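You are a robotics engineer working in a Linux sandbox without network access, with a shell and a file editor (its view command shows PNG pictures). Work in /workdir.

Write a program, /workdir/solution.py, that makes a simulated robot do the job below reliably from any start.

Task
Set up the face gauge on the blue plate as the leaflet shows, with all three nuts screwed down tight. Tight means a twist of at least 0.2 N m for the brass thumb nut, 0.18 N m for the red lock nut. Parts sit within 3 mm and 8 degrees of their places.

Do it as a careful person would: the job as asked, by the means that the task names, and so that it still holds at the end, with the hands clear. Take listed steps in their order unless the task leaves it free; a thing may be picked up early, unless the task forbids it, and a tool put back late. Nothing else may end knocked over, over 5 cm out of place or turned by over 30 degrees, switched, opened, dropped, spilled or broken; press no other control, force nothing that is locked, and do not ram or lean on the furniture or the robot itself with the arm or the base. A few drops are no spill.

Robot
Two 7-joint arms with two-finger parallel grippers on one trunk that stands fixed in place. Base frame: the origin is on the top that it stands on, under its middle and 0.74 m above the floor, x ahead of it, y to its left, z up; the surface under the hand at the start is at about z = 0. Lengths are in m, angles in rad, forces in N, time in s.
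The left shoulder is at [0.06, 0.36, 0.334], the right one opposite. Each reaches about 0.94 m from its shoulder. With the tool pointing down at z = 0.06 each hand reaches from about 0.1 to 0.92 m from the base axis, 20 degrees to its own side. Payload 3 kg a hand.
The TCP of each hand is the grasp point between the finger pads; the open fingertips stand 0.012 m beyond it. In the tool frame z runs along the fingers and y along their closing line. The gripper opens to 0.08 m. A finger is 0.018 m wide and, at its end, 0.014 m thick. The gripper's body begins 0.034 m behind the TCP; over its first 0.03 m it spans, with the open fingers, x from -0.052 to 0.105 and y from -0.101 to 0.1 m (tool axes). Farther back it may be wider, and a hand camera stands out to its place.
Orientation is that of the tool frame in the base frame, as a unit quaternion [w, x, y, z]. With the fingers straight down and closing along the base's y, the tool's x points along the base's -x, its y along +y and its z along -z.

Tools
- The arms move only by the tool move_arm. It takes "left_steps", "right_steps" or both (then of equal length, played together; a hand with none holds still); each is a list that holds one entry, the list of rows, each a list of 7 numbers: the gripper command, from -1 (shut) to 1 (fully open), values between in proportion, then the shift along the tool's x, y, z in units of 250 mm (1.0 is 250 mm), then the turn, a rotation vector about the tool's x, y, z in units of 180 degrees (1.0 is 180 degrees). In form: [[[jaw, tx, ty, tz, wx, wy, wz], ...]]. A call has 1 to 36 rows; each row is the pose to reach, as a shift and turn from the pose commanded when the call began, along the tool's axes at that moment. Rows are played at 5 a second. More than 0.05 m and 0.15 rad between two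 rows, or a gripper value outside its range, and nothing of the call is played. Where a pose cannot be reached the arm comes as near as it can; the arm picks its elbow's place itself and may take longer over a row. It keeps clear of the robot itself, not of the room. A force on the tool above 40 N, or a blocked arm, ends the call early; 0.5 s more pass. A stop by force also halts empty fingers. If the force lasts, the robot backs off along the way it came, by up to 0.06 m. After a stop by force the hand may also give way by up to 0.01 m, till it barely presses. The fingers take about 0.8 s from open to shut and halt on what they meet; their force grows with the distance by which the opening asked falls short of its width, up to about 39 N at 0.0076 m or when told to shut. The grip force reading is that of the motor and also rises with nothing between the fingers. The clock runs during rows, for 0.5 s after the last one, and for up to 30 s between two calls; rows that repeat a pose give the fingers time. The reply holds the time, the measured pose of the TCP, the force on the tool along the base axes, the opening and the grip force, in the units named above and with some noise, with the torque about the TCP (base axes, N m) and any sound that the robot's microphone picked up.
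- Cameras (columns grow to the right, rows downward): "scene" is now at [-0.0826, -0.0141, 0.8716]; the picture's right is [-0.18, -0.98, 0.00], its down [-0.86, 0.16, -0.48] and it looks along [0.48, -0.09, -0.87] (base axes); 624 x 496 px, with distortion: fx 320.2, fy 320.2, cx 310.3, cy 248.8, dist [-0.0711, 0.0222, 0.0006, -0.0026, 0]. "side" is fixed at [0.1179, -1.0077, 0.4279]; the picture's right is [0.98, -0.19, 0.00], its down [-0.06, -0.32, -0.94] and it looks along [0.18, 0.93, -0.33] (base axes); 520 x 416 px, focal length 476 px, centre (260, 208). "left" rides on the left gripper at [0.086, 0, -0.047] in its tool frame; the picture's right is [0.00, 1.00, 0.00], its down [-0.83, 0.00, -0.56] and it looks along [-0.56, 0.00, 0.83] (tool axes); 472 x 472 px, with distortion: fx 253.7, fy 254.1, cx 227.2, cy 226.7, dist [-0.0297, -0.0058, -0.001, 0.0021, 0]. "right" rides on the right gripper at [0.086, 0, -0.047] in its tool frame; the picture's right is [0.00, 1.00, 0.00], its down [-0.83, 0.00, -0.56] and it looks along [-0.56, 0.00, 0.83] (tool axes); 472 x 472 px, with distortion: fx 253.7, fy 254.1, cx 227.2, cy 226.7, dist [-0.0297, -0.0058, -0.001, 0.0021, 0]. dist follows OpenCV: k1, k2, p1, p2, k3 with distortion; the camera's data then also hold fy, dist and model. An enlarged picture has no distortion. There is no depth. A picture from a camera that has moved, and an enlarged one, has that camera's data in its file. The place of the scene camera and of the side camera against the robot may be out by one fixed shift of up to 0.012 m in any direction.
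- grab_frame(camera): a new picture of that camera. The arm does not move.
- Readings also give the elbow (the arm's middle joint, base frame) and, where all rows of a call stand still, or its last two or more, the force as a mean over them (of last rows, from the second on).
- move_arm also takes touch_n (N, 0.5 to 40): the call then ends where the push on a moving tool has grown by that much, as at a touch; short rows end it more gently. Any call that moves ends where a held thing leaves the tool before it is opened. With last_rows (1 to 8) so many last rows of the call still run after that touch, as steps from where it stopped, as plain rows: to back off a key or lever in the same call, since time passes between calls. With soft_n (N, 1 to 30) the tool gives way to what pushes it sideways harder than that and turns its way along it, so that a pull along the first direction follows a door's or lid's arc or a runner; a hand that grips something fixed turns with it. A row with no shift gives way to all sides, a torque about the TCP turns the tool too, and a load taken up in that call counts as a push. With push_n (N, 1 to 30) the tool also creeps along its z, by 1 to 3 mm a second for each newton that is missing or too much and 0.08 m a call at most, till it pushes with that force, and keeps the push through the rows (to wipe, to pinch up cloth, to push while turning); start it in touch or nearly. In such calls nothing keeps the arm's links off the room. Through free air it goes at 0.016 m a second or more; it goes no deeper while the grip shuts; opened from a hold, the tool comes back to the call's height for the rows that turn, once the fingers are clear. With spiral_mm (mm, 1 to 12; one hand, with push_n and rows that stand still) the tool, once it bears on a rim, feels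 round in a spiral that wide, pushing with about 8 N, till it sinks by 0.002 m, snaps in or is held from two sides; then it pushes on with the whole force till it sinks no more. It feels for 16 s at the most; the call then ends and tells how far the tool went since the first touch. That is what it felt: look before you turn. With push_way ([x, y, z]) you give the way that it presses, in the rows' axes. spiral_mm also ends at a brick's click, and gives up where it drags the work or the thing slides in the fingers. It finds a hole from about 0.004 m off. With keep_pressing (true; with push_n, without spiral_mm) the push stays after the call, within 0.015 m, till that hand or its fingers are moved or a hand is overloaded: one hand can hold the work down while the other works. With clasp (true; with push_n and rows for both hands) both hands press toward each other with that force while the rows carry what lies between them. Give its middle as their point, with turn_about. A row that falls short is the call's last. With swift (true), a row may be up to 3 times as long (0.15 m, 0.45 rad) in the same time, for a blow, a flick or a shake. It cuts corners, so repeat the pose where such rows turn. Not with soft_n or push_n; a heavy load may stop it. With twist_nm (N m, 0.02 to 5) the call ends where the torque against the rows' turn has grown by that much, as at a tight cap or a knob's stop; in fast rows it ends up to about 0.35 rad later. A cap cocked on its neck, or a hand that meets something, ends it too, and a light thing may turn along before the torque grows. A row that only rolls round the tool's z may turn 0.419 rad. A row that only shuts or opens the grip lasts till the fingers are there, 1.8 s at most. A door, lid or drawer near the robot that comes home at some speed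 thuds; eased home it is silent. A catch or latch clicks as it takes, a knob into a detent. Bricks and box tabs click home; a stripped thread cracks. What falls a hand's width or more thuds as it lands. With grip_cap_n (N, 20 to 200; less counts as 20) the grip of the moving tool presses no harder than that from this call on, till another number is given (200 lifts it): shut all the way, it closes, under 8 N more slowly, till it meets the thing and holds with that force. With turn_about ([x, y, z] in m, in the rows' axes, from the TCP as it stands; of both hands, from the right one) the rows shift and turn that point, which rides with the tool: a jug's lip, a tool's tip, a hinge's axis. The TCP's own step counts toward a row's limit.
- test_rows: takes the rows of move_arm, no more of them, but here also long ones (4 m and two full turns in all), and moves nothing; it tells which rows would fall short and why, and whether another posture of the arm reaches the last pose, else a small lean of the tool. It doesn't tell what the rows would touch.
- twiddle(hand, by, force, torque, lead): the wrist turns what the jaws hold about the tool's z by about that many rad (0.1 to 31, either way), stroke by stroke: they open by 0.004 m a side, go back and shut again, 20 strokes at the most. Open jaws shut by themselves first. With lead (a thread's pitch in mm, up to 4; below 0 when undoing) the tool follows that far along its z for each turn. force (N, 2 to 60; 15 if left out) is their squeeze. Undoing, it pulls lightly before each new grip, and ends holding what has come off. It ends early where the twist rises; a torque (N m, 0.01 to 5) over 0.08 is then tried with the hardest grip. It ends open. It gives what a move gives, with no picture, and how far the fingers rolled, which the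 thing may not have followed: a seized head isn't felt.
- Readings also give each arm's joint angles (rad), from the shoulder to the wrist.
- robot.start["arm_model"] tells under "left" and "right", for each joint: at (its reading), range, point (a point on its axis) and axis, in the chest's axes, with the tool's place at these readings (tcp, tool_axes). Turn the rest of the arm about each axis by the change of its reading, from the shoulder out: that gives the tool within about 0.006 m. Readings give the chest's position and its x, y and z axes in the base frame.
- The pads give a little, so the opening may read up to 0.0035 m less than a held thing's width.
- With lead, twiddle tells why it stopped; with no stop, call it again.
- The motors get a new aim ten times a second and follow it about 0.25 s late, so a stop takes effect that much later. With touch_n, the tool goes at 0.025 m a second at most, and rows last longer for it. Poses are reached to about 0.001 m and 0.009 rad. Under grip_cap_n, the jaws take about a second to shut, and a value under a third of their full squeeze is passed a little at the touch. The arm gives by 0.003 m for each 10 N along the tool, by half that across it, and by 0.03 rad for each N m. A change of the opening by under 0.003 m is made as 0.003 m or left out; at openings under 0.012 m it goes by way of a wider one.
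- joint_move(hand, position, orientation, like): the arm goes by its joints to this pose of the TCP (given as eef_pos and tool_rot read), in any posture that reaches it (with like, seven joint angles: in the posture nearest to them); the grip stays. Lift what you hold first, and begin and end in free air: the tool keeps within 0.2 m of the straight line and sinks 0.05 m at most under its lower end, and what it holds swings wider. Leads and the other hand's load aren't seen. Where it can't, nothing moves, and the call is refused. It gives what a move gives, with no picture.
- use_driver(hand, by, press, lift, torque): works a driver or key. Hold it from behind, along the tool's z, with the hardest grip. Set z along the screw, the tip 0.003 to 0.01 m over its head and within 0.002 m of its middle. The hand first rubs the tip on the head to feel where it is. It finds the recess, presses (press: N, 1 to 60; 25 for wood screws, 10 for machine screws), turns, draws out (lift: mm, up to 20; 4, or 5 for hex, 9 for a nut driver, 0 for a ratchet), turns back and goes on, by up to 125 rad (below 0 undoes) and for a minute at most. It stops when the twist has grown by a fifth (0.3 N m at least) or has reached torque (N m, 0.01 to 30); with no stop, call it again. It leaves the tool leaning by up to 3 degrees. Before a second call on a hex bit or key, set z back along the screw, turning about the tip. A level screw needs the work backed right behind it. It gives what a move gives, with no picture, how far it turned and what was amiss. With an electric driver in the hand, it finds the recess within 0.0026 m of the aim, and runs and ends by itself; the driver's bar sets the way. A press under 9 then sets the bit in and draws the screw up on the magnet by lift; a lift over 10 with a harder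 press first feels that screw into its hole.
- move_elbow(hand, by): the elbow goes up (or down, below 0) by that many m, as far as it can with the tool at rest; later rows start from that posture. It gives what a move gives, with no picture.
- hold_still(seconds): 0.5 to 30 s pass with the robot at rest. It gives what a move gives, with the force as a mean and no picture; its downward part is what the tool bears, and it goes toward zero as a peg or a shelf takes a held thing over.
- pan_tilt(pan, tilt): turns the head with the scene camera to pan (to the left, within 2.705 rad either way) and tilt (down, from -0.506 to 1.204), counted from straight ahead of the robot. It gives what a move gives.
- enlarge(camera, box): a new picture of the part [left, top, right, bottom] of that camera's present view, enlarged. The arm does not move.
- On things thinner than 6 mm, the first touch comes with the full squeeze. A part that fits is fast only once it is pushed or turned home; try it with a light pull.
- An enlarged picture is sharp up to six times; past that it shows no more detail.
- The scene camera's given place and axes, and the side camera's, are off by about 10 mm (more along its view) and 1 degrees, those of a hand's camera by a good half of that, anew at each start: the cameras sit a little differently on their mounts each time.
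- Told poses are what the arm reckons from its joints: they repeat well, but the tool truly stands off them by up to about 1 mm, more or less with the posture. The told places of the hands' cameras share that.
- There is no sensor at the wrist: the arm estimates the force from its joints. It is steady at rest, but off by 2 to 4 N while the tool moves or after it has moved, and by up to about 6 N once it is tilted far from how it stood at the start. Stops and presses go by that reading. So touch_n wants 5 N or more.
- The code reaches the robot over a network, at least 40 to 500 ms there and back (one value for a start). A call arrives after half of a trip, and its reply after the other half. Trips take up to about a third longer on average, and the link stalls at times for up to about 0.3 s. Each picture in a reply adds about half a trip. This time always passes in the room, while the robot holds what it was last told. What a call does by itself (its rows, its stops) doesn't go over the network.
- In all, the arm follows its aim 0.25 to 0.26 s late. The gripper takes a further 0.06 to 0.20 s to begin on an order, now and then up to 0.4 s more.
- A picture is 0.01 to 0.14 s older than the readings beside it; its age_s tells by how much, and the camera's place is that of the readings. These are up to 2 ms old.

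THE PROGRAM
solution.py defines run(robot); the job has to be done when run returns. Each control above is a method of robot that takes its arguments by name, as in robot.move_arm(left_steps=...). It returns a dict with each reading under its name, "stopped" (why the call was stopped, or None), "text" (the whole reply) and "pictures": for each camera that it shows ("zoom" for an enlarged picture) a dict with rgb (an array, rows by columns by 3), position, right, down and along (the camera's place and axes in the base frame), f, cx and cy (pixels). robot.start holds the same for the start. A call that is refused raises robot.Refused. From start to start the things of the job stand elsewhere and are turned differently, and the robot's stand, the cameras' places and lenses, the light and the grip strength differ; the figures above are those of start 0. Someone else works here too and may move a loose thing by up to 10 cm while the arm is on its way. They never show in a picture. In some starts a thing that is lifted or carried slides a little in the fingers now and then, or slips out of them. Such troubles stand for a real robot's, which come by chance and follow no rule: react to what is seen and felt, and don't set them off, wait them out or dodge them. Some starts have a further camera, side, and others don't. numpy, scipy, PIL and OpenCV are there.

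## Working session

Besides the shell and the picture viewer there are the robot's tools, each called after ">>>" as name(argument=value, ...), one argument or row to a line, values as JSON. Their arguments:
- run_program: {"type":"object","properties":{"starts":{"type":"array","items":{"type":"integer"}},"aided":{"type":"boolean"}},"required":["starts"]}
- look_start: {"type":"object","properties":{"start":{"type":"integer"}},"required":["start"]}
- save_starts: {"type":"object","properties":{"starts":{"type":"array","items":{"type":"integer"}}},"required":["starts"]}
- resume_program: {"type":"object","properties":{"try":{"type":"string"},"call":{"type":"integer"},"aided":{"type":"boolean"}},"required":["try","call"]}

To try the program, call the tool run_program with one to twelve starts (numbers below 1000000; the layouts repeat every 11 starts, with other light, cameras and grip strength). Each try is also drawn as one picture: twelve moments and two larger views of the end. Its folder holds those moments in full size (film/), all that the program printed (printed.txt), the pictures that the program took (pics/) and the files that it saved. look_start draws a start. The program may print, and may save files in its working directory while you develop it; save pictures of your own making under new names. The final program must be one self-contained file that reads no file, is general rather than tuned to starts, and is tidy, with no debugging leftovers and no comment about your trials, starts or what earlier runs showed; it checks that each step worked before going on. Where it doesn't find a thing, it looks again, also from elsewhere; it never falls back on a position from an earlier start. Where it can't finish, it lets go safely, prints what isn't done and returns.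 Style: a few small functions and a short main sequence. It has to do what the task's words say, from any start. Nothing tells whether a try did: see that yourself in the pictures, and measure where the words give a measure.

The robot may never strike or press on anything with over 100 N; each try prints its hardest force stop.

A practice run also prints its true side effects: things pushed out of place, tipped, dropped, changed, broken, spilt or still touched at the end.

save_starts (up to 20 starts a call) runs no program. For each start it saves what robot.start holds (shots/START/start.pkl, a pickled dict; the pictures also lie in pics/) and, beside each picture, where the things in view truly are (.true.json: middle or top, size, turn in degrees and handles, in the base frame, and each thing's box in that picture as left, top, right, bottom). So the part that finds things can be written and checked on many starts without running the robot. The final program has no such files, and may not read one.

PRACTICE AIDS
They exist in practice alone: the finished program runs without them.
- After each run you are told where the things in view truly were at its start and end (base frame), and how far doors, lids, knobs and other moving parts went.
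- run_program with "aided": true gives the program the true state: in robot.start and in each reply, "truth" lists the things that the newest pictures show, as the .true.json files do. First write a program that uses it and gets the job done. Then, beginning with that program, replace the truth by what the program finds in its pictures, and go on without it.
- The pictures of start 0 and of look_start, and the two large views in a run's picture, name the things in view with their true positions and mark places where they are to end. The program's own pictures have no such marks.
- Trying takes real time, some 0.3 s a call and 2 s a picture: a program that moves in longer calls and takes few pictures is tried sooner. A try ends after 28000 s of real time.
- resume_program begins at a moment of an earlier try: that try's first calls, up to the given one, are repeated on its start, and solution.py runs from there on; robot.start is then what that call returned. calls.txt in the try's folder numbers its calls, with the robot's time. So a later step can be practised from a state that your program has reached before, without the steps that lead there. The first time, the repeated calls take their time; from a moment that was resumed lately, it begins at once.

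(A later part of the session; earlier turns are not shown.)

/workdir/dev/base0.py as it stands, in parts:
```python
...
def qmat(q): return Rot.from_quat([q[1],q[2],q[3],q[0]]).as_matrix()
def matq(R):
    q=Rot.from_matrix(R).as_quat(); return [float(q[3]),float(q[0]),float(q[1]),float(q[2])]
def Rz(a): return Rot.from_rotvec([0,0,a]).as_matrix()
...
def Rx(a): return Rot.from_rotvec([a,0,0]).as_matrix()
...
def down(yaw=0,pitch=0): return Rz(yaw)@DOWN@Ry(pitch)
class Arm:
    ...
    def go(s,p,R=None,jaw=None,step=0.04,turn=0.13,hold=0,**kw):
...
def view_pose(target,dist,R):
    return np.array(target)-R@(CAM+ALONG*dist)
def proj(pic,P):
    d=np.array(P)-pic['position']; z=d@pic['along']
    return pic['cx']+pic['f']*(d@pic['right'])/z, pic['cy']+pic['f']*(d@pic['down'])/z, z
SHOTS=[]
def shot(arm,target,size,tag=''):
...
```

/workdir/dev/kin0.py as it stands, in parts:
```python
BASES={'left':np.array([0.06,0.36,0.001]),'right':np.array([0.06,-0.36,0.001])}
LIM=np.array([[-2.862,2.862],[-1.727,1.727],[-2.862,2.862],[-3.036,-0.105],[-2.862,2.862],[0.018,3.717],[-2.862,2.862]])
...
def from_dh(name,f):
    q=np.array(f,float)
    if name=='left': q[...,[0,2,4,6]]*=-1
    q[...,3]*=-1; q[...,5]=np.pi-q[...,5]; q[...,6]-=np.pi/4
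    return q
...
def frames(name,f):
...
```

```bash
cd /workdir; python3 - <<'EOF'
import json,pickle
for s in (0,11,22,33,1,12,1000,54321):
    d=pickle.load(open(f'shots/{s}/start.pkl','rb'))
    print('---',s,s%11,list(d['pictures']), d['left_eef_pos'], d['right_eef_pos'], d['head pan, tilt'], [(c,p['rgb'].shape[:2],p['f'],p['cx']) for c,p in d['pictures'].items()])
    t=json.load(open(f'shots/{s}/pics/000_scene.true.json'))['things']
    print([(x['centre'],x['tilt']) for x in t if x['name'] in('dial gauge','centring pilot','dial stand')])
EOF
cat dev/base0.py dev/kin0.py > solution.py; cat >> solution.py <<'EOF'
def jm(a,p,R,like=None):
    kw={} if like is None else dict(like=like)
    r=a.robot.joint_move(hand=a.name,position=list(map(float,p)),orientation=matq(R),**kw)
    a.r=r; a.p=np.array(p,float); a.R=R
    print('jm',r['t'],r['stopped'],r[a.name+'_eef_pos'],r[a.name+'_joint angles'],r['text'].split('\n')[0])
    return r
def sideshot(a,size,tag,off=(0,0,0.05),cam='side'):
    r0=a.robot.hold_still(seconds=0.5)
    p=np.array(r0[a.name+'_eef_pos']); R=qmat(r0[a.name+'_tool_rot'])
    pic=a.robot.start['pictures'][cam]
    u,v,z=proj(pic,p+off); h=pic['f']*size/z/2
    r=a.robot.enlarge(camera=cam,box=[int(max(0,u-h*1.25)),int(max(0,v-h)),int(min(520,u+h*1.25)),int(min(416,v+h))])
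    SHOTS.append(dict(tag=tag,pic=r['pictures']['zoom'],p=p,R=R,q=r0[a.name+'_joint angles'],arm=a.name,w=r0[a.name+'_width']))
    pickle.dump(SHOTS,open('shots.pkl','wb'))
def run(robot):
    import time
    t0=time.time()
    L=Arm(robot,'left'); A=Arm(robot,'right')
    jm(L,[0.35,0.45,0.35],down(0))
    P=np.array([0.42,-0.5,0.2])
    c=robot.start['pictures']['side']['position']; a0=math.atan2(P[1]-c[1],P[0]-c[0])-np.pi/2
    jm(A,P+[0,0,0.15],down(a0))
    A.go(P+[0,0,0.1],down(a0))
    sideshot(A,0.26,'side')
    sideshot(A,0.45,'side',(-0.05,0,0.1))
    A.go(P+[0,0,0.1],down(a0+np.pi/2))
    sideshot(A,0.24,'front')
    A.go(P+[0,0,0.1],down(a0+np.pi/2),jaw=-1,hold=5)
    sideshot(A,0.1,'front shut',(0,0,0.02))
    r=robot.grab_frame(camera='right'); SHOTS.append(dict(tag='shut',pic=r['pictures']['right']))
    print(time.time()-t0)
    for j in (-0.5,0,0.5,1):
        r=A.go(A.p,A.R,jaw=j,hold=3); print(j,r['t'],r['right_width'],r['right_grasp_force'])
    r=robot.grab_frame(camera='right'); SHOTS.append(dict(tag='open',pic=r['pictures']['right']))
    jm(A,[0.45,-0.3,0.35],down(0))
    jm(A,[0.3,-0.2,0.3],down(2.4,-0.7))
    r=robot.grab_frame(camera='right'); SHOTS.append(dict(tag='mast',pic=r['pictures']['right'],p=A.p,R=A.R))
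    jm(A,[0.45,-0.05,0.35],down(3.1,-0.7))
    r=robot.grab_frame(camera='right'); SHOTS.append(dict(tag='mast',pic=r['pictures']['right'],p=A.p,R=A.R))
    pickle.dump(SHOTS,open('shots.pkl','wb'))
    jm(A,[0.45,-0.3,0.35],down(0))
    r=A.go([0.1,-0.34,0.35],down(0)); print(r['text'])
    print(time.time()-t0)
EOF
```

```text
--- 0 0 ['scene', 'right', 'left', 'side'] [0.5159, 0.1062, 0.3501] [0.5604, -0.3689, 0.3382] [-0.18, 1.065] [('scene', (496, 624), 320.2, 310.3), ('right', (472, 472), 253.7, 227.2), ('left', (472, 472), 253.7, 227.2), ('side', (416, 520), 476.3, 260.0)]
[([0.308, 0.01, 0.019], 52), ([0.462, -0.019, 0.015], 77), ([0.425, 0.09, 0.025], 0)]
--- 11 0 ['scene', 'right', 'left', 'side'] [0.516, 0.2175, 0.3713] [0.5504, -0.2836, 0.3005] [-0.265, 1.133] [('scene', (496, 624), 252.2, 310.3), ('right', (472, 472), 253.7, 227.2), ('left', (472, 472), 253.7, 227.2), ('side', (416, 520), 571.5, 260.0)]
[([0.308, 0.009, 0.019], 52), ([0.462, -0.019, 0.015], 77), ([0.425, 0.09, 0.025], 0)]
--- 22 0 ['scene', 'right', 'left', 'side'] [0.5189, 0.2014, 0.3092] [0.6386, -0.2704, 0.2927] [-0.222, 1.121] [('scene', (496, 624), 313.2, 310.3), ('right', (472, 472), 253.7, 227.2), ('left', (472, 472), 253.7, 227.2), ('side', (416, 520), 530.8, 260.0)]
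[([0.308, 0.01, 0.019], 52), ([0.462, -0.019, 0.015], 77), ([0.425, 0.09, 0.025], 0)]
--- 33 0 ['scene', 'right', 'left', 'side'] [0.5347, 0.2112, 0.3426] [0.5718, -0.2623, 0.3319] [-0.202, 1.127] [('scene', (496, 624), 331.6, 310.3), ('right', (472, 472), 253.7, 227.2), ('left', (472, 472), 253.7, 227.2), ('side', (416, 520), 508.3, 260.0)]
[([0.308, 0.01, 0.019], 52), ([0.462, -0.019, 0.015], 77), ([0.425, 0.09, 0.025], 0)]
--- 1 1 ['scene', 'right', 'left', 'side'] [0.4656, 0.3804, 0.312] [0.6376, -0.1803, 0.3223] [-0.115, 1.154] [('scene', (496, 624), 300.5, 310.3), ('right', (472, 472), 253.7, 227.2), ('left', (472, 472), 253.7, 227.2), ('side', (416, 520), 571.5, 260.0)]
[([0.426, 0.324, 0.025], 0), ([0.449, -0.063, 0.015], 77), ([0.425, 0.19, 0.025], 0)]
--- 12 1 ['scene', 'right', 'left', 'side'] [0.4888, 0.3012, 0.3539] [0.6351, -0.0718, 0.305] [-0.164, 1.052] [('scene', (496, 624), 259.7, 310.3), ('right', (472, 472), 253.7, 227.2), ('left', (472, 472), 253.7, 227.2), ('side', (416, 520), 446.5, 260.0)]
[([0.426, 0.324, 0.025], 0), ([0.449, -0.063, 0.015], 77), ([0.425, 0.19, 0.025], 0)]
--- 1000 10 ['scene', 'right', 'left', 'side'] [0.5872, 0.3312, 0.2778] [0.5519, -0.0945, 0.2904] [-0.072, 1.065] [('scene', (496, 624), 285.5, 310.3), ('right', (472, 472), 253.7, 227.2), ('left', (472, 472), 253.7, 227.2), ('side', (416, 520), 571.5, 260.0)]
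[([0.221, -0.048, 0.025], 0), ([0.328, -0.175, 0.015], 77), ([0.425, 0.19, 0.025], 0)]
--- 54321 3 ['scene', 'right', 'left', 'side'] [0.5285, 0.4301, 0.3451] [0.5433, -0.062, 0.291] [0.007, 1.204] [('scene', (496, 624), 287.2, 310.3), ('right', (472, 472), 253.7, 227.2), ('left', (472, 472), 253.7, 227.2), ('side', (416, 520), 571.5, 260.0)]
[([0.147, 0.086, 0.012], 90), ([0.344, 0.018, 0.042], 7), ([0.375, 0.24, 0.025], 0)]
```

>>> run_program(
  starts=[0],
)

```text
start 0: the program ran to its end; ended at 39 s after 26 calls; force stops 0; side effects: none; picture: runs/006_start0/film.png
truly, at the start (base frame, m): rest button middle [0.146, 0.073, 0.012], turned 83.0 degrees; rest button middle [0.204, -0.111, 0.012], turned -16.0 degrees; rest button middle [0.353, 0.063, 0.006], turned 91.0 degrees; centring pilot middle [0.308, 0.01, 0.019], turned 44.0 degrees; green-banded ring middle [0.447, -0.401, 0.008], turned -4.0 degrees; riser sleeve middle [0.29, -0.276, 0.014], turned -121.0 degrees; strap clamp middle [0.138, -0.066, 0.006], turned -81.0 degrees; riser sleeve middle [0.382, -0.468, 0.014], turned -30.0 degrees; strap clamp middle [0.474, -0.173, 0.006], turned -56.0 degrees; square column middle [0.307, 0.102, 0.056], turned -91.0 degrees; dial gauge middle [0.462, -0.019, 0.015], turned -128.0 degrees; brass thumb nut middle [0.321, -0.401, 0.008], turned 93.0 degrees; brass thumb nut middle [0.175, -0.157, 0.008], turned 173.0 degrees; red lock nut middle [0.416, -0.318, 0.008], turned -51.0 degrees; leaflet middle [0.628, -0.205, 0.133], turned -90.0 degrees; dial stand middle [0.425, 0.09, 0.025], turned -90.0 degrees
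truly, at the end (base frame, m): rest button middle [0.146, 0.073, 0.012], turned 83.0 degrees; rest button middle [0.204, -0.111, 0.012], turned -16.0 degrees; rest button middle [0.353, 0.063, 0.006], turned 91.0 degrees; centring pilot middle [0.308, 0.01, 0.019], turned 44.0 degrees; green-banded ring middle [0.447, -0.401, 0.008], turned -4.0 degrees; riser sleeve middle [0.29, -0.276, 0.014], turned -121.0 degrees; strap clamp middle [0.138, -0.066, 0.006], turned -81.0 degrees; riser sleeve middle [0.382, -0.468, 0.014], turned -30.0 degrees; strap clamp middle [0.474, -0.173, 0.006], turned -56.0 degrees; square column middle [0.307, 0.102, 0.056], turned -91.0 degrees; dial gauge middle [0.462, -0.019, 0.015], turned -128.0 degrees; brass thumb nut middle [0.321, -0.401, 0.008], turned 93.0 degrees; brass thumb nut middle [0.175, -0.157, 0.008], turned 173.0 degrees; red lock nut middle [0.416, -0.318, 0.008], turned -51.0 degrees
jm 2.0 None [0.3494, 0.4499, 0.3502] [-0.162, -0.82, -0.122, 2.731, -0.093, 1.23, -0.218] t: 2.0
jm 3.5 None [0.4195, -0.5002, 0.35] [-0.374, -0.517, 0.002, 2.538, 0.002, 1.117, 0.166] t: 3.5
20.889188051223755
-0.5 17.3 0.0199 0.1
0 18.9 0.0399 0.1
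0.5 20.7 0.0598 0.1
1 22.3 0.0801 0.1
jm 24.7 None [0.4502, -0.2997, 0.3499] [-0.595, -0.627, 0.663, 2.499, 0.401, 1.187, -0.185] t: 24.7
jm 28.0 None [0.3002, -0.1999, 0.3001] [0.92, -0.716, -0.665, 2.752, 0.23, 1.283, -2.054] t: 28.0
jm 30.6 None [0.4502, -0.0498, 0.3498] [0.459, 0.211, 0.063, 1.747, 0.347, 1.791, -2.608] t: 30.6
jm 34.2 None [0.4499, -0.3004, 0.3497] [-1.148, -1.079, 1.004, 2.436, 0.84, 1.52, -0.569] t: 34.2
t: 38.5
left_eef_pos: [0.3499, 0.4502, 0.35]
left_tool_rot: [-0.003, 0.002, 1.0, -0.001]
left_contact_force: [0.7, 0.1, -0.4]
left_wrist_torque: [0.05, -0.06, 0.03]
left_width: 0.0801
left_grasp_force: 0.1
left_joint angles: [-0.162, -0.817, -0.122, 2.73, -0.094, 1.23, -0.218]
left_elbow: [-0.1142, 0.342, 0.61]
right_eef_pos: [0.1682, -0.332, 0.3493]
right_tool_rot: [0.0, 0.0, 1.0, 0.001]
right_contact_force: [-0.7, 0.3, 0.8]
right_wrist_torque: [-0.12, -0.06, 0.09]
right_width: 0.0801
right_grasp_force: 0.1
right_joint angles: [0.354, -1.707, -0.051, 3.002, -0.051, 1.845, 0.347]
right_elbow: [-0.2429, -0.4771, 0.3729]
right hand out of reach, approached as far as the arm can: row 8 (row 8: joint 2, 4 at its end (1 is at the shoulder); short by 0.029 m and 0.0 rad)
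right joints allow a turn about the tool's z of: [0.0, -1.047]
chest position: [-0.0001, -0.0, 0.3341]
chest axes: [[1.0, -0.0001, 0.0], [0.0001, 1.0, 0.0], [0.0, 0.0, 1.0]]
head pan, tilt: [-0.18, 1.065]
49.766658782958984
```

```bash
cd /workdir; python3 - <<'EOF'
exec(open('dev/base0.py').read()); exec(open('dev/kin0.py').read())
import cv2
S=pickle.load(open('runs/006_start0/shots.pkl','rb'))
ims=[]
for s in S[:4]:
    im=cv2.resize(s['pic']['rgb'],None,fx=1.7,fy=1.7,interpolation=cv2.INTER_CUBIC)
    print(s['tag'],s['pic']['f'],s['p'],proj(s['pic'],s['p']),im.shape)
    ims.append(im[:700,:880])
cv2.imwrite('view/a.png',np.vstack([np.hstack(ims[:2]),np.hstack(ims[2:])])[:,:,::-1])
ims=[cv2.resize(s['pic']['rgb'],None,fx=1.5,fy=1.5,interpolation=cv2.INTER_CUBIC) for s in S[4:]]
cv2.imwrite('view/b.png',np.vstack([np.hstack(ims[:2]),np.hstack(ims[2:])])[:,:,::-1])
EOF
```

```text
side 876.8 [ 0.4201 -0.5003  0.3002] (np.float64(355.7780766839359), np.float64(286.92644950522424), np.float64(0.56588775)) (707, 884, 3)
side 658.7 [ 0.4201 -0.5003  0.3002] (np.float64(396.5779643153611), np.float64(217.02681602314232), np.float64(0.56588775)) (707, 884, 3)
front 952.6 [ 0.4201 -0.4998  0.2997] (np.float64(341.02187994117014), np.float64(294.43128805632176), np.float64(0.5665156)) (707, 884, 3)
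front shut 2331.1 [ 0.42   -0.4998  0.2996] (np.float64(252.2852457657243), np.float64(290.2724380328914), np.float64(0.56653079)) (707, 884, 3)
```

View /workdir/view/a.png

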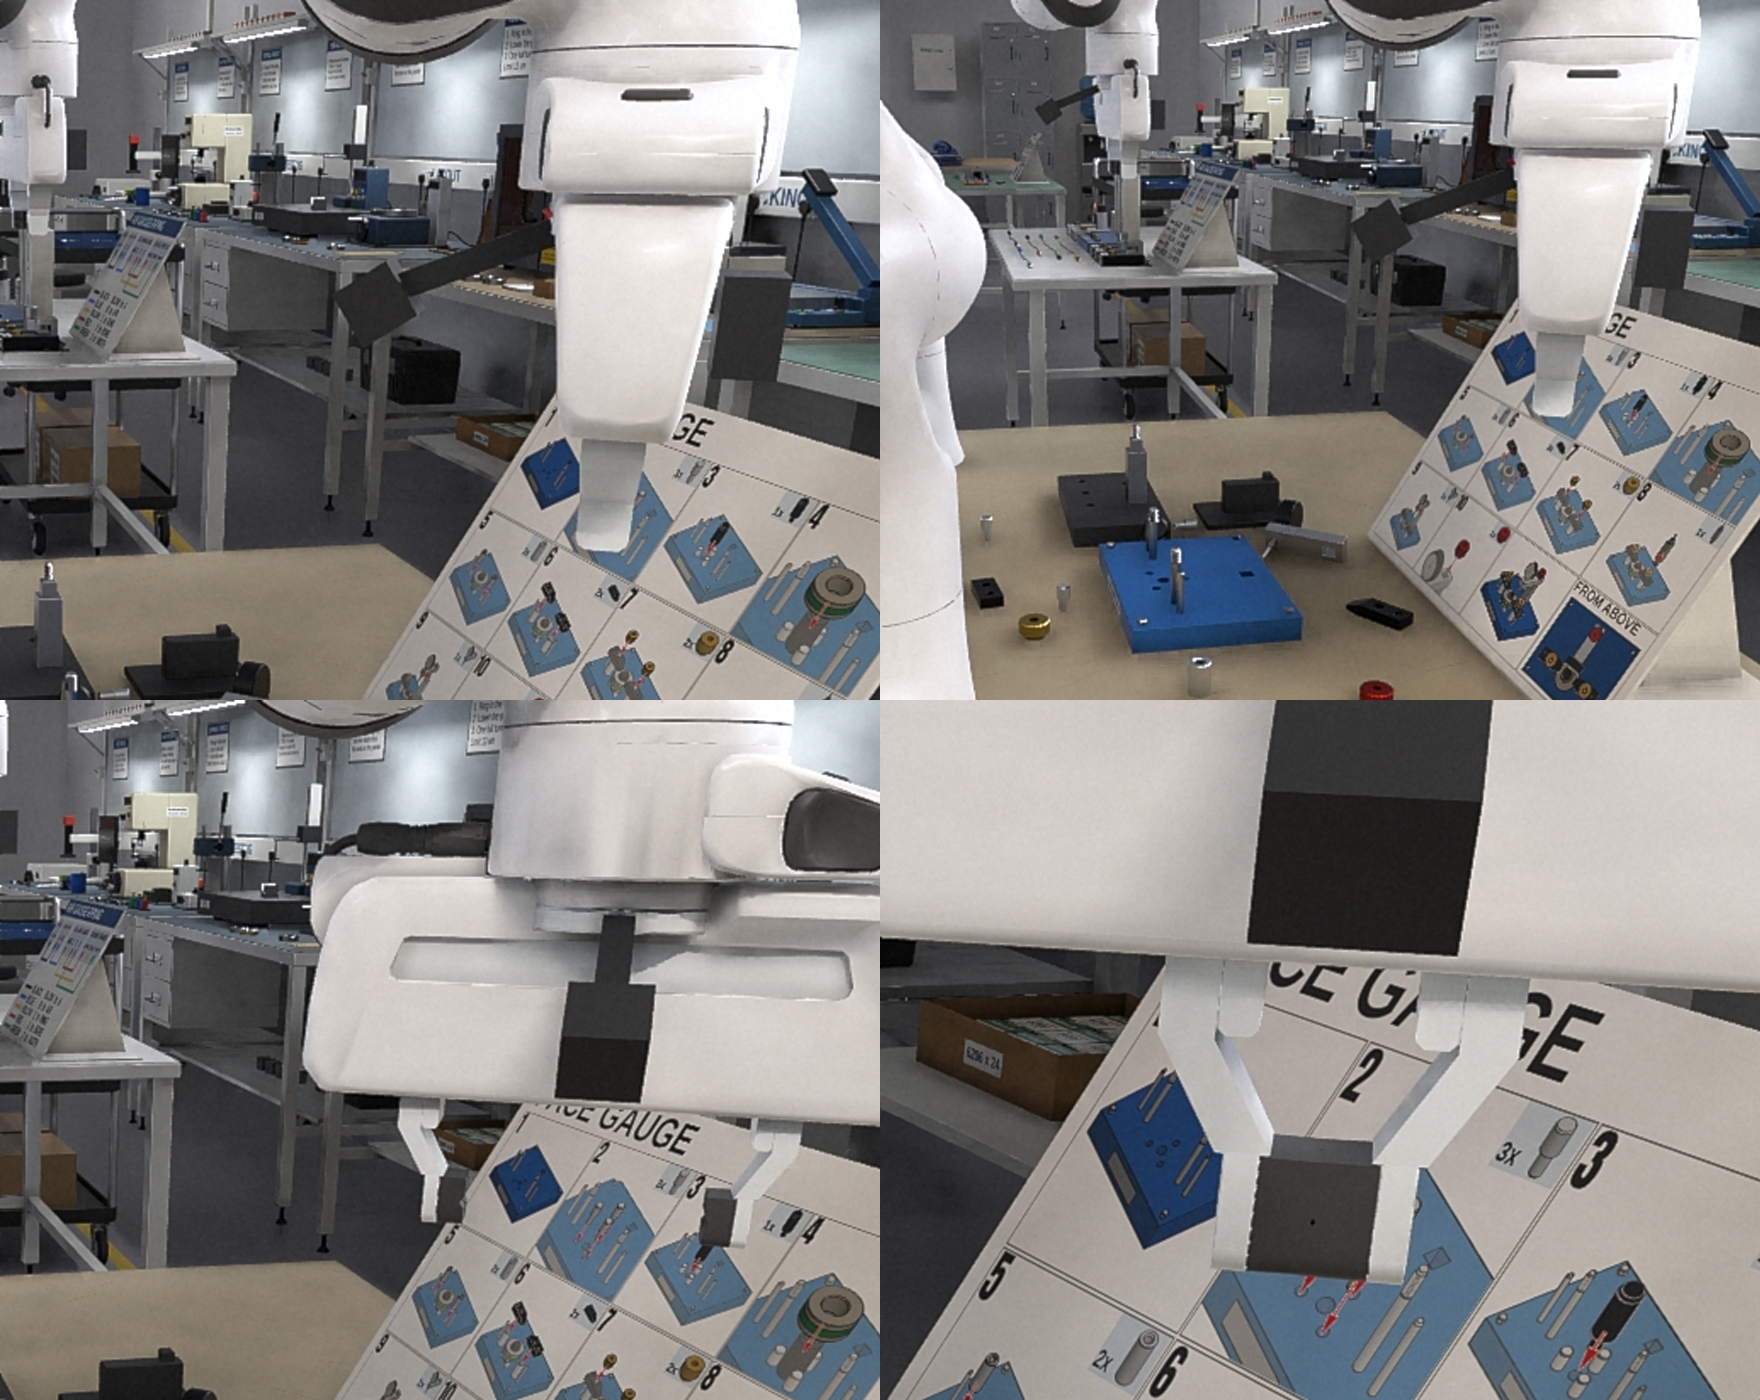

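View /workdir/view/b.png

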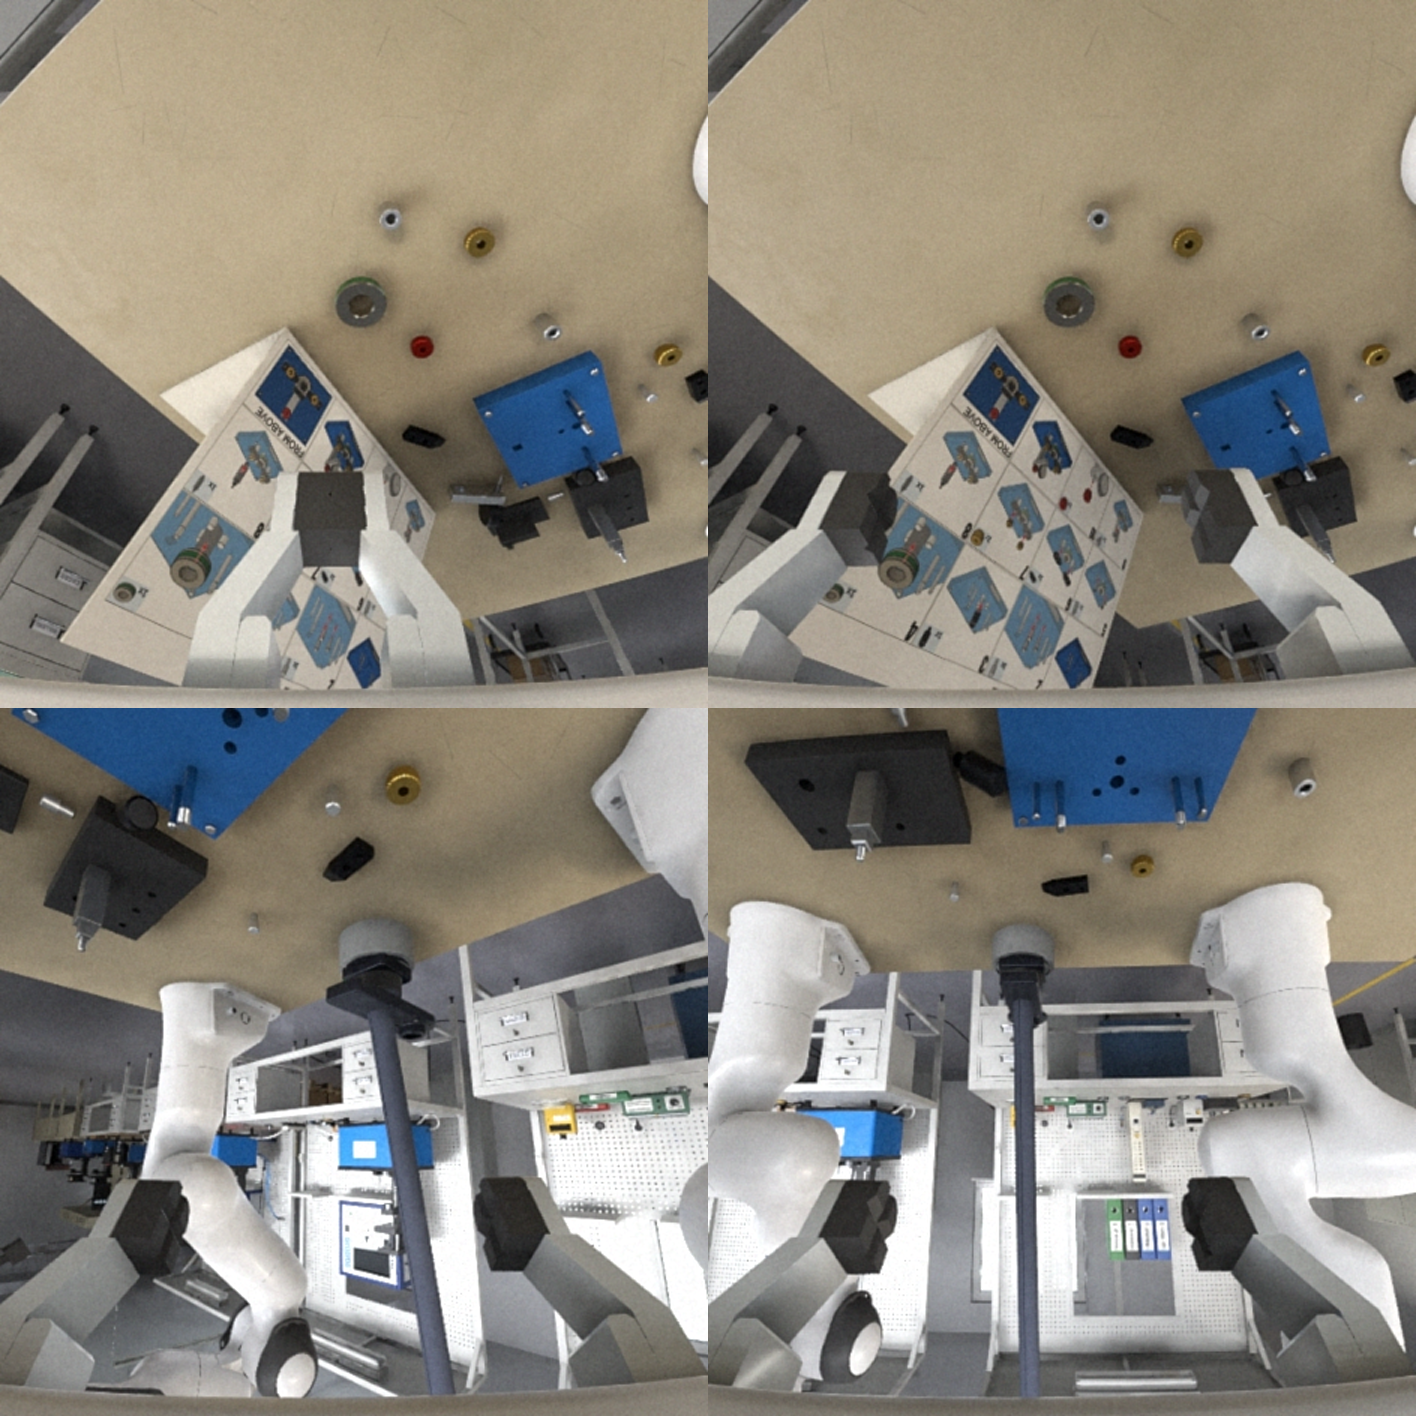

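```bash
cd /workdir; cat >> dev/kin0.py <<'EOF'
def ik(name,p,R,n=96):
    q7=np.linspace(-2.8,2.8,n); R7=R@Rz(-3*np.pi/4 if name=='right' else 3*np.pi/4)
    R6=R7@Rot.from_rotvec(np.outer(-q7,[0,0,1])).as_matrix()@Rx(-np.pi/2)
    p6=np.array(p)-0.207*R[:,2]-0.088*R6[:,:,0]
    v=np.einsum('nji,nj->ni',R6,BASES[name]+[0,0,0.333]-p6)
    l1,l2=math.hypot(0.316,0.0825),math.hypot(0.384,0.0825)
    with np.errstate(invalid='ignore'):
        q4=np.arccos((l1*l1+l2*l2-(v*v).sum(1))/(2*l1*l2))+math.atan2(0.316,0.0825)+math.atan2(0.384,0.0825)-2*np.pi
        c,s=np.cos(q4),np.sin(q4)
        ux=-0.0825*c-0.316*s+0.0825; uy=0.0825*s-0.316*c-0.384
        base=np.arctan2(v[:,0],v[:,1]); span=np.arccos(uy/np.hypot(v[:,0],v[:,1]))
    out=[]
    for sg in (1,-1):
        q6=(base+sg*span)%(2*np.pi)
        x5=v[:,0]*np.cos(q6)-v[:,1]*np.sin(q6); y5=-v[:,2]
        q5=np.arctan2(-y5*np.sign(ux),x5*np.sign(ux))
        ok=np.isfinite(q6)
        if not ok.any(): continue
        rz=lambda a: Rot.from_rotvec(np.outer(a[ok],[0,0,1])).as_matrix()
        R3=R6[ok]@rz(-q6)@Rx(-np.pi/2)@rz(-q5)@Rx(np.pi/2)@rz(-q4)@Rx(-np.pi/2)
        for s2 in (1,-1):
            q2=s2*np.arccos(np.clip(R3[:,2,2],-1,1)); q1=np.arctan2(s2*R3[:,1,2],s2*R3[:,0,2]); q3=np.arctan2(s2*R3[:,2,1],-s2*R3[:,2,0])
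            out.append(np.c_[q1,q2,q3,q4[ok],q5[ok],q6[ok],q7[ok]])
    if not out: return np.zeros((0,7))
    f=np.vstack(out); return f[((f>LIM[:,0])&(f<LIM[:,1])).all(1)]
def pcost(f):
    m=np.minimum(f-LIM[:,0],LIM[:,1]-f)
    return (np.clip(0.35-m,0,None)**2).sum(1)*20+0.3*f[:,2]**2+0.3*f[:,4]**2+0.05*f[:,0]**2
def best_ik(name,p,R):
    f=ik(name,p,R); return f[np.argmin(pcost(f))] if len(f) else None
def jm(a,p,R):
    f=best_ik(a.name,p,R); like=from_dh(a.name,f)
    r=a.robot.joint_move(hand=a.name,position=list(map(float,p)),orientation=matq(R),like=like.tolist())
    a.r=r; a.p=np.array(p,float); a.R=R
    return r,like
EOF
python3 - <<'EOF'
exec(open('dev/base0.py').read()); exec(open('dev/kin0.py').read())
import time
for n in ('left','right'):
    p=np.array([0.3,0.0,0.1]);R=down(0.5,0.3)
    t=time.time();f=ik(n,p,R);print(time.time()-t,len(f))
    T=frames(n,f)[-1]; print(np.abs(T[:,:3,3]-p).max(),np.abs(T[:,:3,:3]-R).max(), from_dh(n,best_ik(n,p,R)).round(2))
for p in ([-0.024,-0.18,0.012],[0.054,-0.201,0.012],[0.085,-0.227,0.012],[0.068,-0.187,0.012],[0.181,-0.348,0.012],[0.184,-0.266,0.015]):
  for n in ('left','right'):
    out=[]
    for y in np.arange(-180,180,45):
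        f=ik(n,p,down(np.radians(y)))
        out.append(round(float(np.minimum(f-LIM[:,0],LIM[:,1]-f).min(1).max()),2) if len(f) else None)
    print(p,n,out)
EOF
```

```text
0.0010418891906738281 45
1.27675647831893e-15 3.123761535930903e-15 [0.66 0.17 0.27 2.56 0.53 0.51 0.95]
0.0004367828369140625 48
5.828670879282072e-16 1.7763568394002505e-15 [0.67 0.23 0.27 2.43 0.09 0.76 0.36]
[-0.024, -0.18, 0.012] left [0.92, 0.93, 0.92, 0.86, 0.71, 0.65, 0.93, 0.92]
[-0.024, -0.18, 0.012] right [0.25, 0.24, 0.25, 0.25, 0.24, 0.25, 0.25, 0.24]
[0.054, -0.201, 0.012] left [0.95, 0.96, 0.96, 0.93, 0.84, 0.47, 0.96, 0.96]
[0.054, -0.201, 0.012] right [0.14, 0.15, 0.15, 0.15, 0.15, 0.15, 0.15, 0.14]
[0.085, -0.227, 0.012] left [1.02, 1.02, 1.02, 1.02, 0.89, 0.47, 0.94, 1.02]
[0.085, -0.227, 0.012] right [0.09, 0.09, 0.09, 0.09, 0.09, 0.09, 0.08, 0.09]
[0.068, -0.187, 0.012] left [0.92, 0.93, 0.92, 0.89, 0.88, 0.53, 0.93, 0.92]
[0.068, -0.187, 0.012] right [0.18, 0.18, 0.18, 0.18, 0.18, 0.18, 0.18, 0.18]
[0.181, -0.348, 0.012] left [0.75, 0.75, 0.75, 0.75, 0.74, 0.36, 0.65, 0.75]
[0.181, -0.348, 0.012] right [0.05, 0.05, 0.05, 0.05, 0.05, 0.05, 0.05, 0.05]
[0.184, -0.266, 0.015] left [0.96, 0.96, 0.96, 0.96, 0.93, 0.53, 0.77, 0.96]
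[0.184, -0.266, 0.015] right [0.13, 0.13, 0.13, 0.13, 0.13, 0.13, 0.13, 0.13]
```

```bash
cd /workdir; cat dev/base0.py dev/kin0.py > solution.py; cat >> solution.py <<'EOF'
def run(robot):
    import time
    t0=time.time()
    L=Arm(robot,'left'); A=Arm(robot,'right')
    park={'left':([0.25,0.62,0.35],down(0.8)),'right':([0.25,-0.62,0.35],down(-0.8))}
    for a in (L,A):
        r,like=jm(a,*park[a.name]); print(like.round(2),r[a.name+'_joint angles'],round(time.time()-t0,1))
    r=robot.grab_frame(camera='scene'); print(round(time.time()-t0,1))
    P=np.array([0.335,-0.035,0.022])
    for a in (L,A):
        s=1 if a is A else -1
        for yaw,pitch,dist in ((0,0.5,0.26),(0,0,0.26),(0.8,0,0.24),(1.57,0,0.24),(1.57,0.6,0.26),(2.4,0.1,0.24),(3.1,0,0.26),(1.57,0.3,0.3),(0,0.3,0.2),(-1.2,0,0.25),(-1.2,0.5,0.25)):
            R=down(yaw*s,pitch); p=view_pose(P,dist,R)
            try: r,like=jm(a,p,R)
            except robot.Refused as e: print('refused',e); continue
            print(a.name,yaw,pitch,r['t'],like.round(2),r[a.name+'_joint angles'],((r[a.name+'_eef_pos']-p)*1000).round(1),round(time.time()-t0,1))
            shot(a,P,0.24,'plate')
        jm(a,*park[a.name])
    # hand-over closeness
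    H=np.array([0.33,0.0,0.33])
    RL=Rx(-0.785)@down(np.pi/2); RR=Rx(0.785)@down(-np.pi/2)
    print(RL.round(2),RR.round(2))
    r,like=jm(L,H-RL[:,2]*0.05,RL); print(like.round(2))
    L.go(H,RL,jaw=-0.8,hold=3)
    r,like=jm(A,H-RR[:,2]*0.08,RR); print(like.round(2))
    A.go(A.p,RR,jaw=-0.5,hold=3)
    for d in (0.05,0.04,0.03,0.026,0.023):
        r=A.go(H-RR[:,2]*d,RR,step=0.005,touch_n=8)
        print(d,((r['right_eef_pos']-(H-RR[:,2]*d))*1000).round(1),r['right_contact_force'],[l for l in r['text'].split('\n') if 'row' in l])
    robot.grab_frame(camera='right'); robot.grab_frame(camera='left'); robot.grab_frame(camera='scene')
    A.go(H-RR[:,2]*0.08,RR)
    print(time.time()-t0)
EOF
```

```text
(no output)
```

>>> run_program(
  starts=[1],
)

```text
start 1: the program ran to its end; ended at 132 s after 84 calls; force stops 0; side effects: none; picture: runs/007_start1/film.png
truly, at the start (base frame, m): rest button middle [0.135, 0.172, 0.012], turned 163.0 degrees; rest button middle [0.457, 0.045, 0.012], turned -16.0 degrees; rest button middle [0.412, 0.122, 0.012], turned -98.0 degrees; centring pilot middle [0.426, 0.324, 0.025], turned -140.0 degrees; green-banded ring middle [0.132, -0.081, 0.008], turned 12.0 degrees; riser sleeve middle [0.398, -0.341, 0.014], turned -44.0 degrees; strap clamp middle [0.116, 0.083, 0.006], turned 141.0 degrees; riser sleeve middle [0.212, -0.268, 0.014], turned 145.0 degrees; strap clamp middle [0.373, -0.239, 0.006], turned 159.0 degrees; square column middle [0.269, 0.181, 0.056], turned -88.0 degrees; dial gauge middle [0.449, -0.063, 0.015], turned 174.0 degrees; brass thumb nut middle [0.2, -0.056, 0.008], turned 37.0 degrees; brass thumb nut middle [0.366, -0.419, 0.008], turned 122.0 degrees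; red lock nut middle [0.191, -0.199, 0.008], turned -117.0 degrees; leaflet middle [0.628, -0.076, 0.133], turned -91.0 degrees; dial stand middle [0.425, 0.19, 0.025], turned -90.0 degrees
truly, at the end (base frame, m): rest button middle [0.135, 0.172, 0.012], turned 163.0 degrees; rest button middle [0.457, 0.045, 0.012], turned -16.0 degrees; rest button middle [0.412, 0.122, 0.012], turned -98.0 degrees; centring pilot middle [0.426, 0.324, 0.025], turned -140.0 degrees; green-banded ring middle [0.132, -0.081, 0.008], turned 12.0 degrees; riser sleeve middle [0.398, -0.341, 0.014], turned -44.0 degrees; strap clamp middle [0.116, 0.083, 0.006], turned 141.0 degrees; riser sleeve middle [0.212, -0.268, 0.014], turned 145.0 degrees; strap clamp middle [0.373, -0.239, 0.006], turned 159.0 degrees; square column middle [0.269, 0.181, 0.056], turned -88.0 degrees; dial gauge middle [0.449, -0.063, 0.015], turned 174.0 degrees; brass thumb nut middle [0.2, -0.056, 0.008], turned 37.0 degrees; brass thumb nut middle [0.366, -0.419, 0.008], turned 122.0 degrees; red lock nut middle [0.191, -0.199, 0.008], turned -117.0 degrees; dial stand middle [0.425, 0.19, 0.025], turned -90.0 degrees; pin rack middle [0.244, 0.196, 0.011], turned -88.0 degrees
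7, 2.33, -0.026, 0.7, -2.217] [-0.4  0.6  0. ] 39.0
left 1.57 0.3 37.9 [ 0.19  0.02  0.8   2.27 -0.2   1.12 -0.46] [0.609, 0.017, 0.387, 2.269, -0.188, 1.119, -0.468] [-0.1 -0.4 -0.1] 45.0
left 0 0.3 42.5 [0.58 0.23 0.31 2.3  0.22 0.83 0.72] [0.585, 0.232, 0.298, 2.297, 0.222, 0.833, 0.716] [ 0.3 -0.2 -0.1] 50.5
left -1.2 0 48.2 [ 2.36  0.5  -1.31  2.3   0.68  0.83  1.78] [2.339, 0.476, -1.295, 2.3, 0.654, 0.819, 1.794] [ 0.3 -0.1 -0.3] 56.0
left -1.2 0.5 53.8 [ 0.69 -0.04  0.16  2.58  0.94  0.56  1.25] [0.904, -0.037, -0.056, 2.576, 0.93, 0.56, 1.251] [ 0.5  0.4 -0.2] 62.5
right 0 0.5 62.1 [0.23 0.11 0.47 2.29 0.29 1.16 0.54] [0.197, 0.119, 0.511, 2.286, 0.286, 1.157, 0.545] [ 0.1  0.2 -0.1] 72.5
right 0 0 66.0 [ 0.87 -0.23  0.12  2.74  0.05  0.63  0.95] [0.848, -0.227, 0.148, 2.738, 0.056, 0.63, 0.948] [-0.3  0.6  0.5] 76.8
right 0.8 0 70.1 [ 0.85 -0.21  0.03  2.79  0.01  0.57  0.07] [0.883, -0.216, -0.005, 2.791, 0.0, 0.567, 0.075] [-0.3 -0.4  0.2] 82.2
right 1.57 0 74.2 [ 0.66 -0.18  0.14  2.75  0.05  0.57 -0.81] [0.682, -0.18, 0.11, 2.751, 0.04, 0.569, -0.815] [-0.1 -0.1 -0.2] 87.4
right 1.57 0.6 78.1 [ 0.86  0.24  0.19  2.11 -0.33  1.35 -0.34] [0.81, 0.243, 0.246, 2.108, -0.346, 1.36, -0.333] [ 0.2 -0.1  0.3] 91.7
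right 2.4 0.1 82.5 [ 0.65 -0.09  0.16  2.63 -0.15  0.6  -1.46] [0.62, -0.091, 0.192, 2.634, -0.143, 0.6, -1.468] [ 0.2 -0.4  0.2] 97.3
right 3.1 0 86.6 [ 0.13 -0.02  0.64  2.5   0.02  0.66 -2.35] [0.202, -0.019, 0.564, 2.503, 0.024, 0.654, -2.354] [-0.3  0.2 -0.1] 102.8
right 1.57 0.3 91.8 [ 0.6  -0.15  0.31  2.46 -0.16  1.07 -0.58] [0.541, -0.161, 0.365, 2.468, -0.147, 1.061, -0.586] [-0.3 -0.2  0.4] 108.0
right 0 0.3 96.3 [0.42 0.11 0.37 2.47 0.24 0.8  0.6 ] [0.463, 0.103, 0.325, 2.473, 0.255, 0.801, 0.595] [ 0.  -0.3  0. ] 113.3
right -1.2 0 101.0 [-0.53 -0.42  1.55  2.51  0.63  0.75  1.72] [-0.531, -0.415, 1.545, 2.506, 0.63, 0.752, 1.719] [ 0.  -0.4  0.2] 119.2
right -1.2 0.5 106.1 [ 0.5  -0.17  0.22  2.71  0.94  0.64  1.13] [0.497, -0.171, 0.225, 2.709, 0.937, 0.635, 1.136] [0.  0.6 0.3] 124.4
[[-0.   -1.    0.  ]
 [-0.71  0.   -0.71]
 [ 0.71 -0.   -0.71]] [[-0.    1.    0.  ]
 [ 0.71  0.    0.71]
 [ 0.71  0.   -0.71]]
[ 0.8  -0.63 -0.04  2.75  0.95  0.65  1.66]
[ 0.77 -0.71 -0.07  2.76  0.86  0.73  1.72]
0.05 [-0.6 -0.2  0. ] [0.7, 0.1, 2.0] []
0.04 [-0.3  0.5 -0.4] [1.9, -2.2, 1.4] []
0.03 [ 0.3 -1.2  2.6] [-0.1, -4.3, 6.7] []
0.026 [ 0.4 -1.4  4.3] [0.5, -6.7, 10.4] []
0.023 [ 1.  -2.4  5.6] [0.0, -7.4, 12.5] []
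153.91642832756042
```

```bash
cd /workdir; head -8 runs/007_start1/printed.txt; python3 - <<'EOF'
import cv2,glob,numpy as np
f=sorted(glob.glob('runs/007_start1/pics/*.png'))
print(f[4],f[-3:])
ims=[cv2.resize(cv2.imread(x),None,fx=1.3,fy=1.3) for x in [f[4]]+f[-3:]]
ims=[cv2.copyMakeBorder(i,0,650-i.shape[0],0,815-i.shape[1],0) for i in ims]
cv2.imwrite('view/a.png',np.vstack([np.hstack(ims[:2]),np.hstack(ims[2:])]))
EOF
```

```text
[-0.79 -0.75 -0.14  2.69 -0.1   1.2  -0.05] [-0.771, -0.754, -0.15, 2.695, -0.108, 1.194, -0.042] 1.8
[-0.79 -0.75 -0.14  2.69 -0.1   1.2  -0.05] [-0.771, -0.754, -0.15, 2.693, -0.108, 1.197, -0.04] 4.1
6.2
left 0 0.5 8.8 [0.71 0.23 0.09 2.12 0.36 1.18 0.6 ] [0.717, 0.227, 0.084, 2.117, 0.363, 1.183, 0.599] [ 0.3 -0.9  0.1] 9.3
left 0 0 12.3 [ 1.06 -0.06  0.01  2.55  0.    0.65  1.07] [0.892, -0.058, 0.183, 2.553, 0.017, 0.644, 1.063] [-0.7 -0.2  0. ] 14.1
left 0.8 0 16.4 [ 1.06 -0.06 -0.08  2.61 -0.01  0.59  0.19] [0.864, -0.058, 0.117, 2.613, 0.017, 0.583, 0.169] [ 0.3 -0.5 -0.3] 18.6
left 1.57 0 20.4 [ 0.39 -0.04  0.52  2.58  0.04  0.59 -0.7 ] [0.483, -0.04, 0.419, 2.583, 0.035, 0.599, -0.696] [0.1 0.2 0. ] 24.0
left 1.57 0.6 24.4 [ 1.07  0.4   0.05  1.86 -0.27  1.44 -0.34] [1.044, 0.4, 0.07, 1.861, -0.279, 1.443, -0.335] [-0.   0.1  0.4] 29.4
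runs/007_start1/pics/003_scene.png ['runs/007_start1/pics/100_right.png', 'runs/007_start1/pics/101_left.png', 'runs/007_start1/pics/102_scene.png']
```

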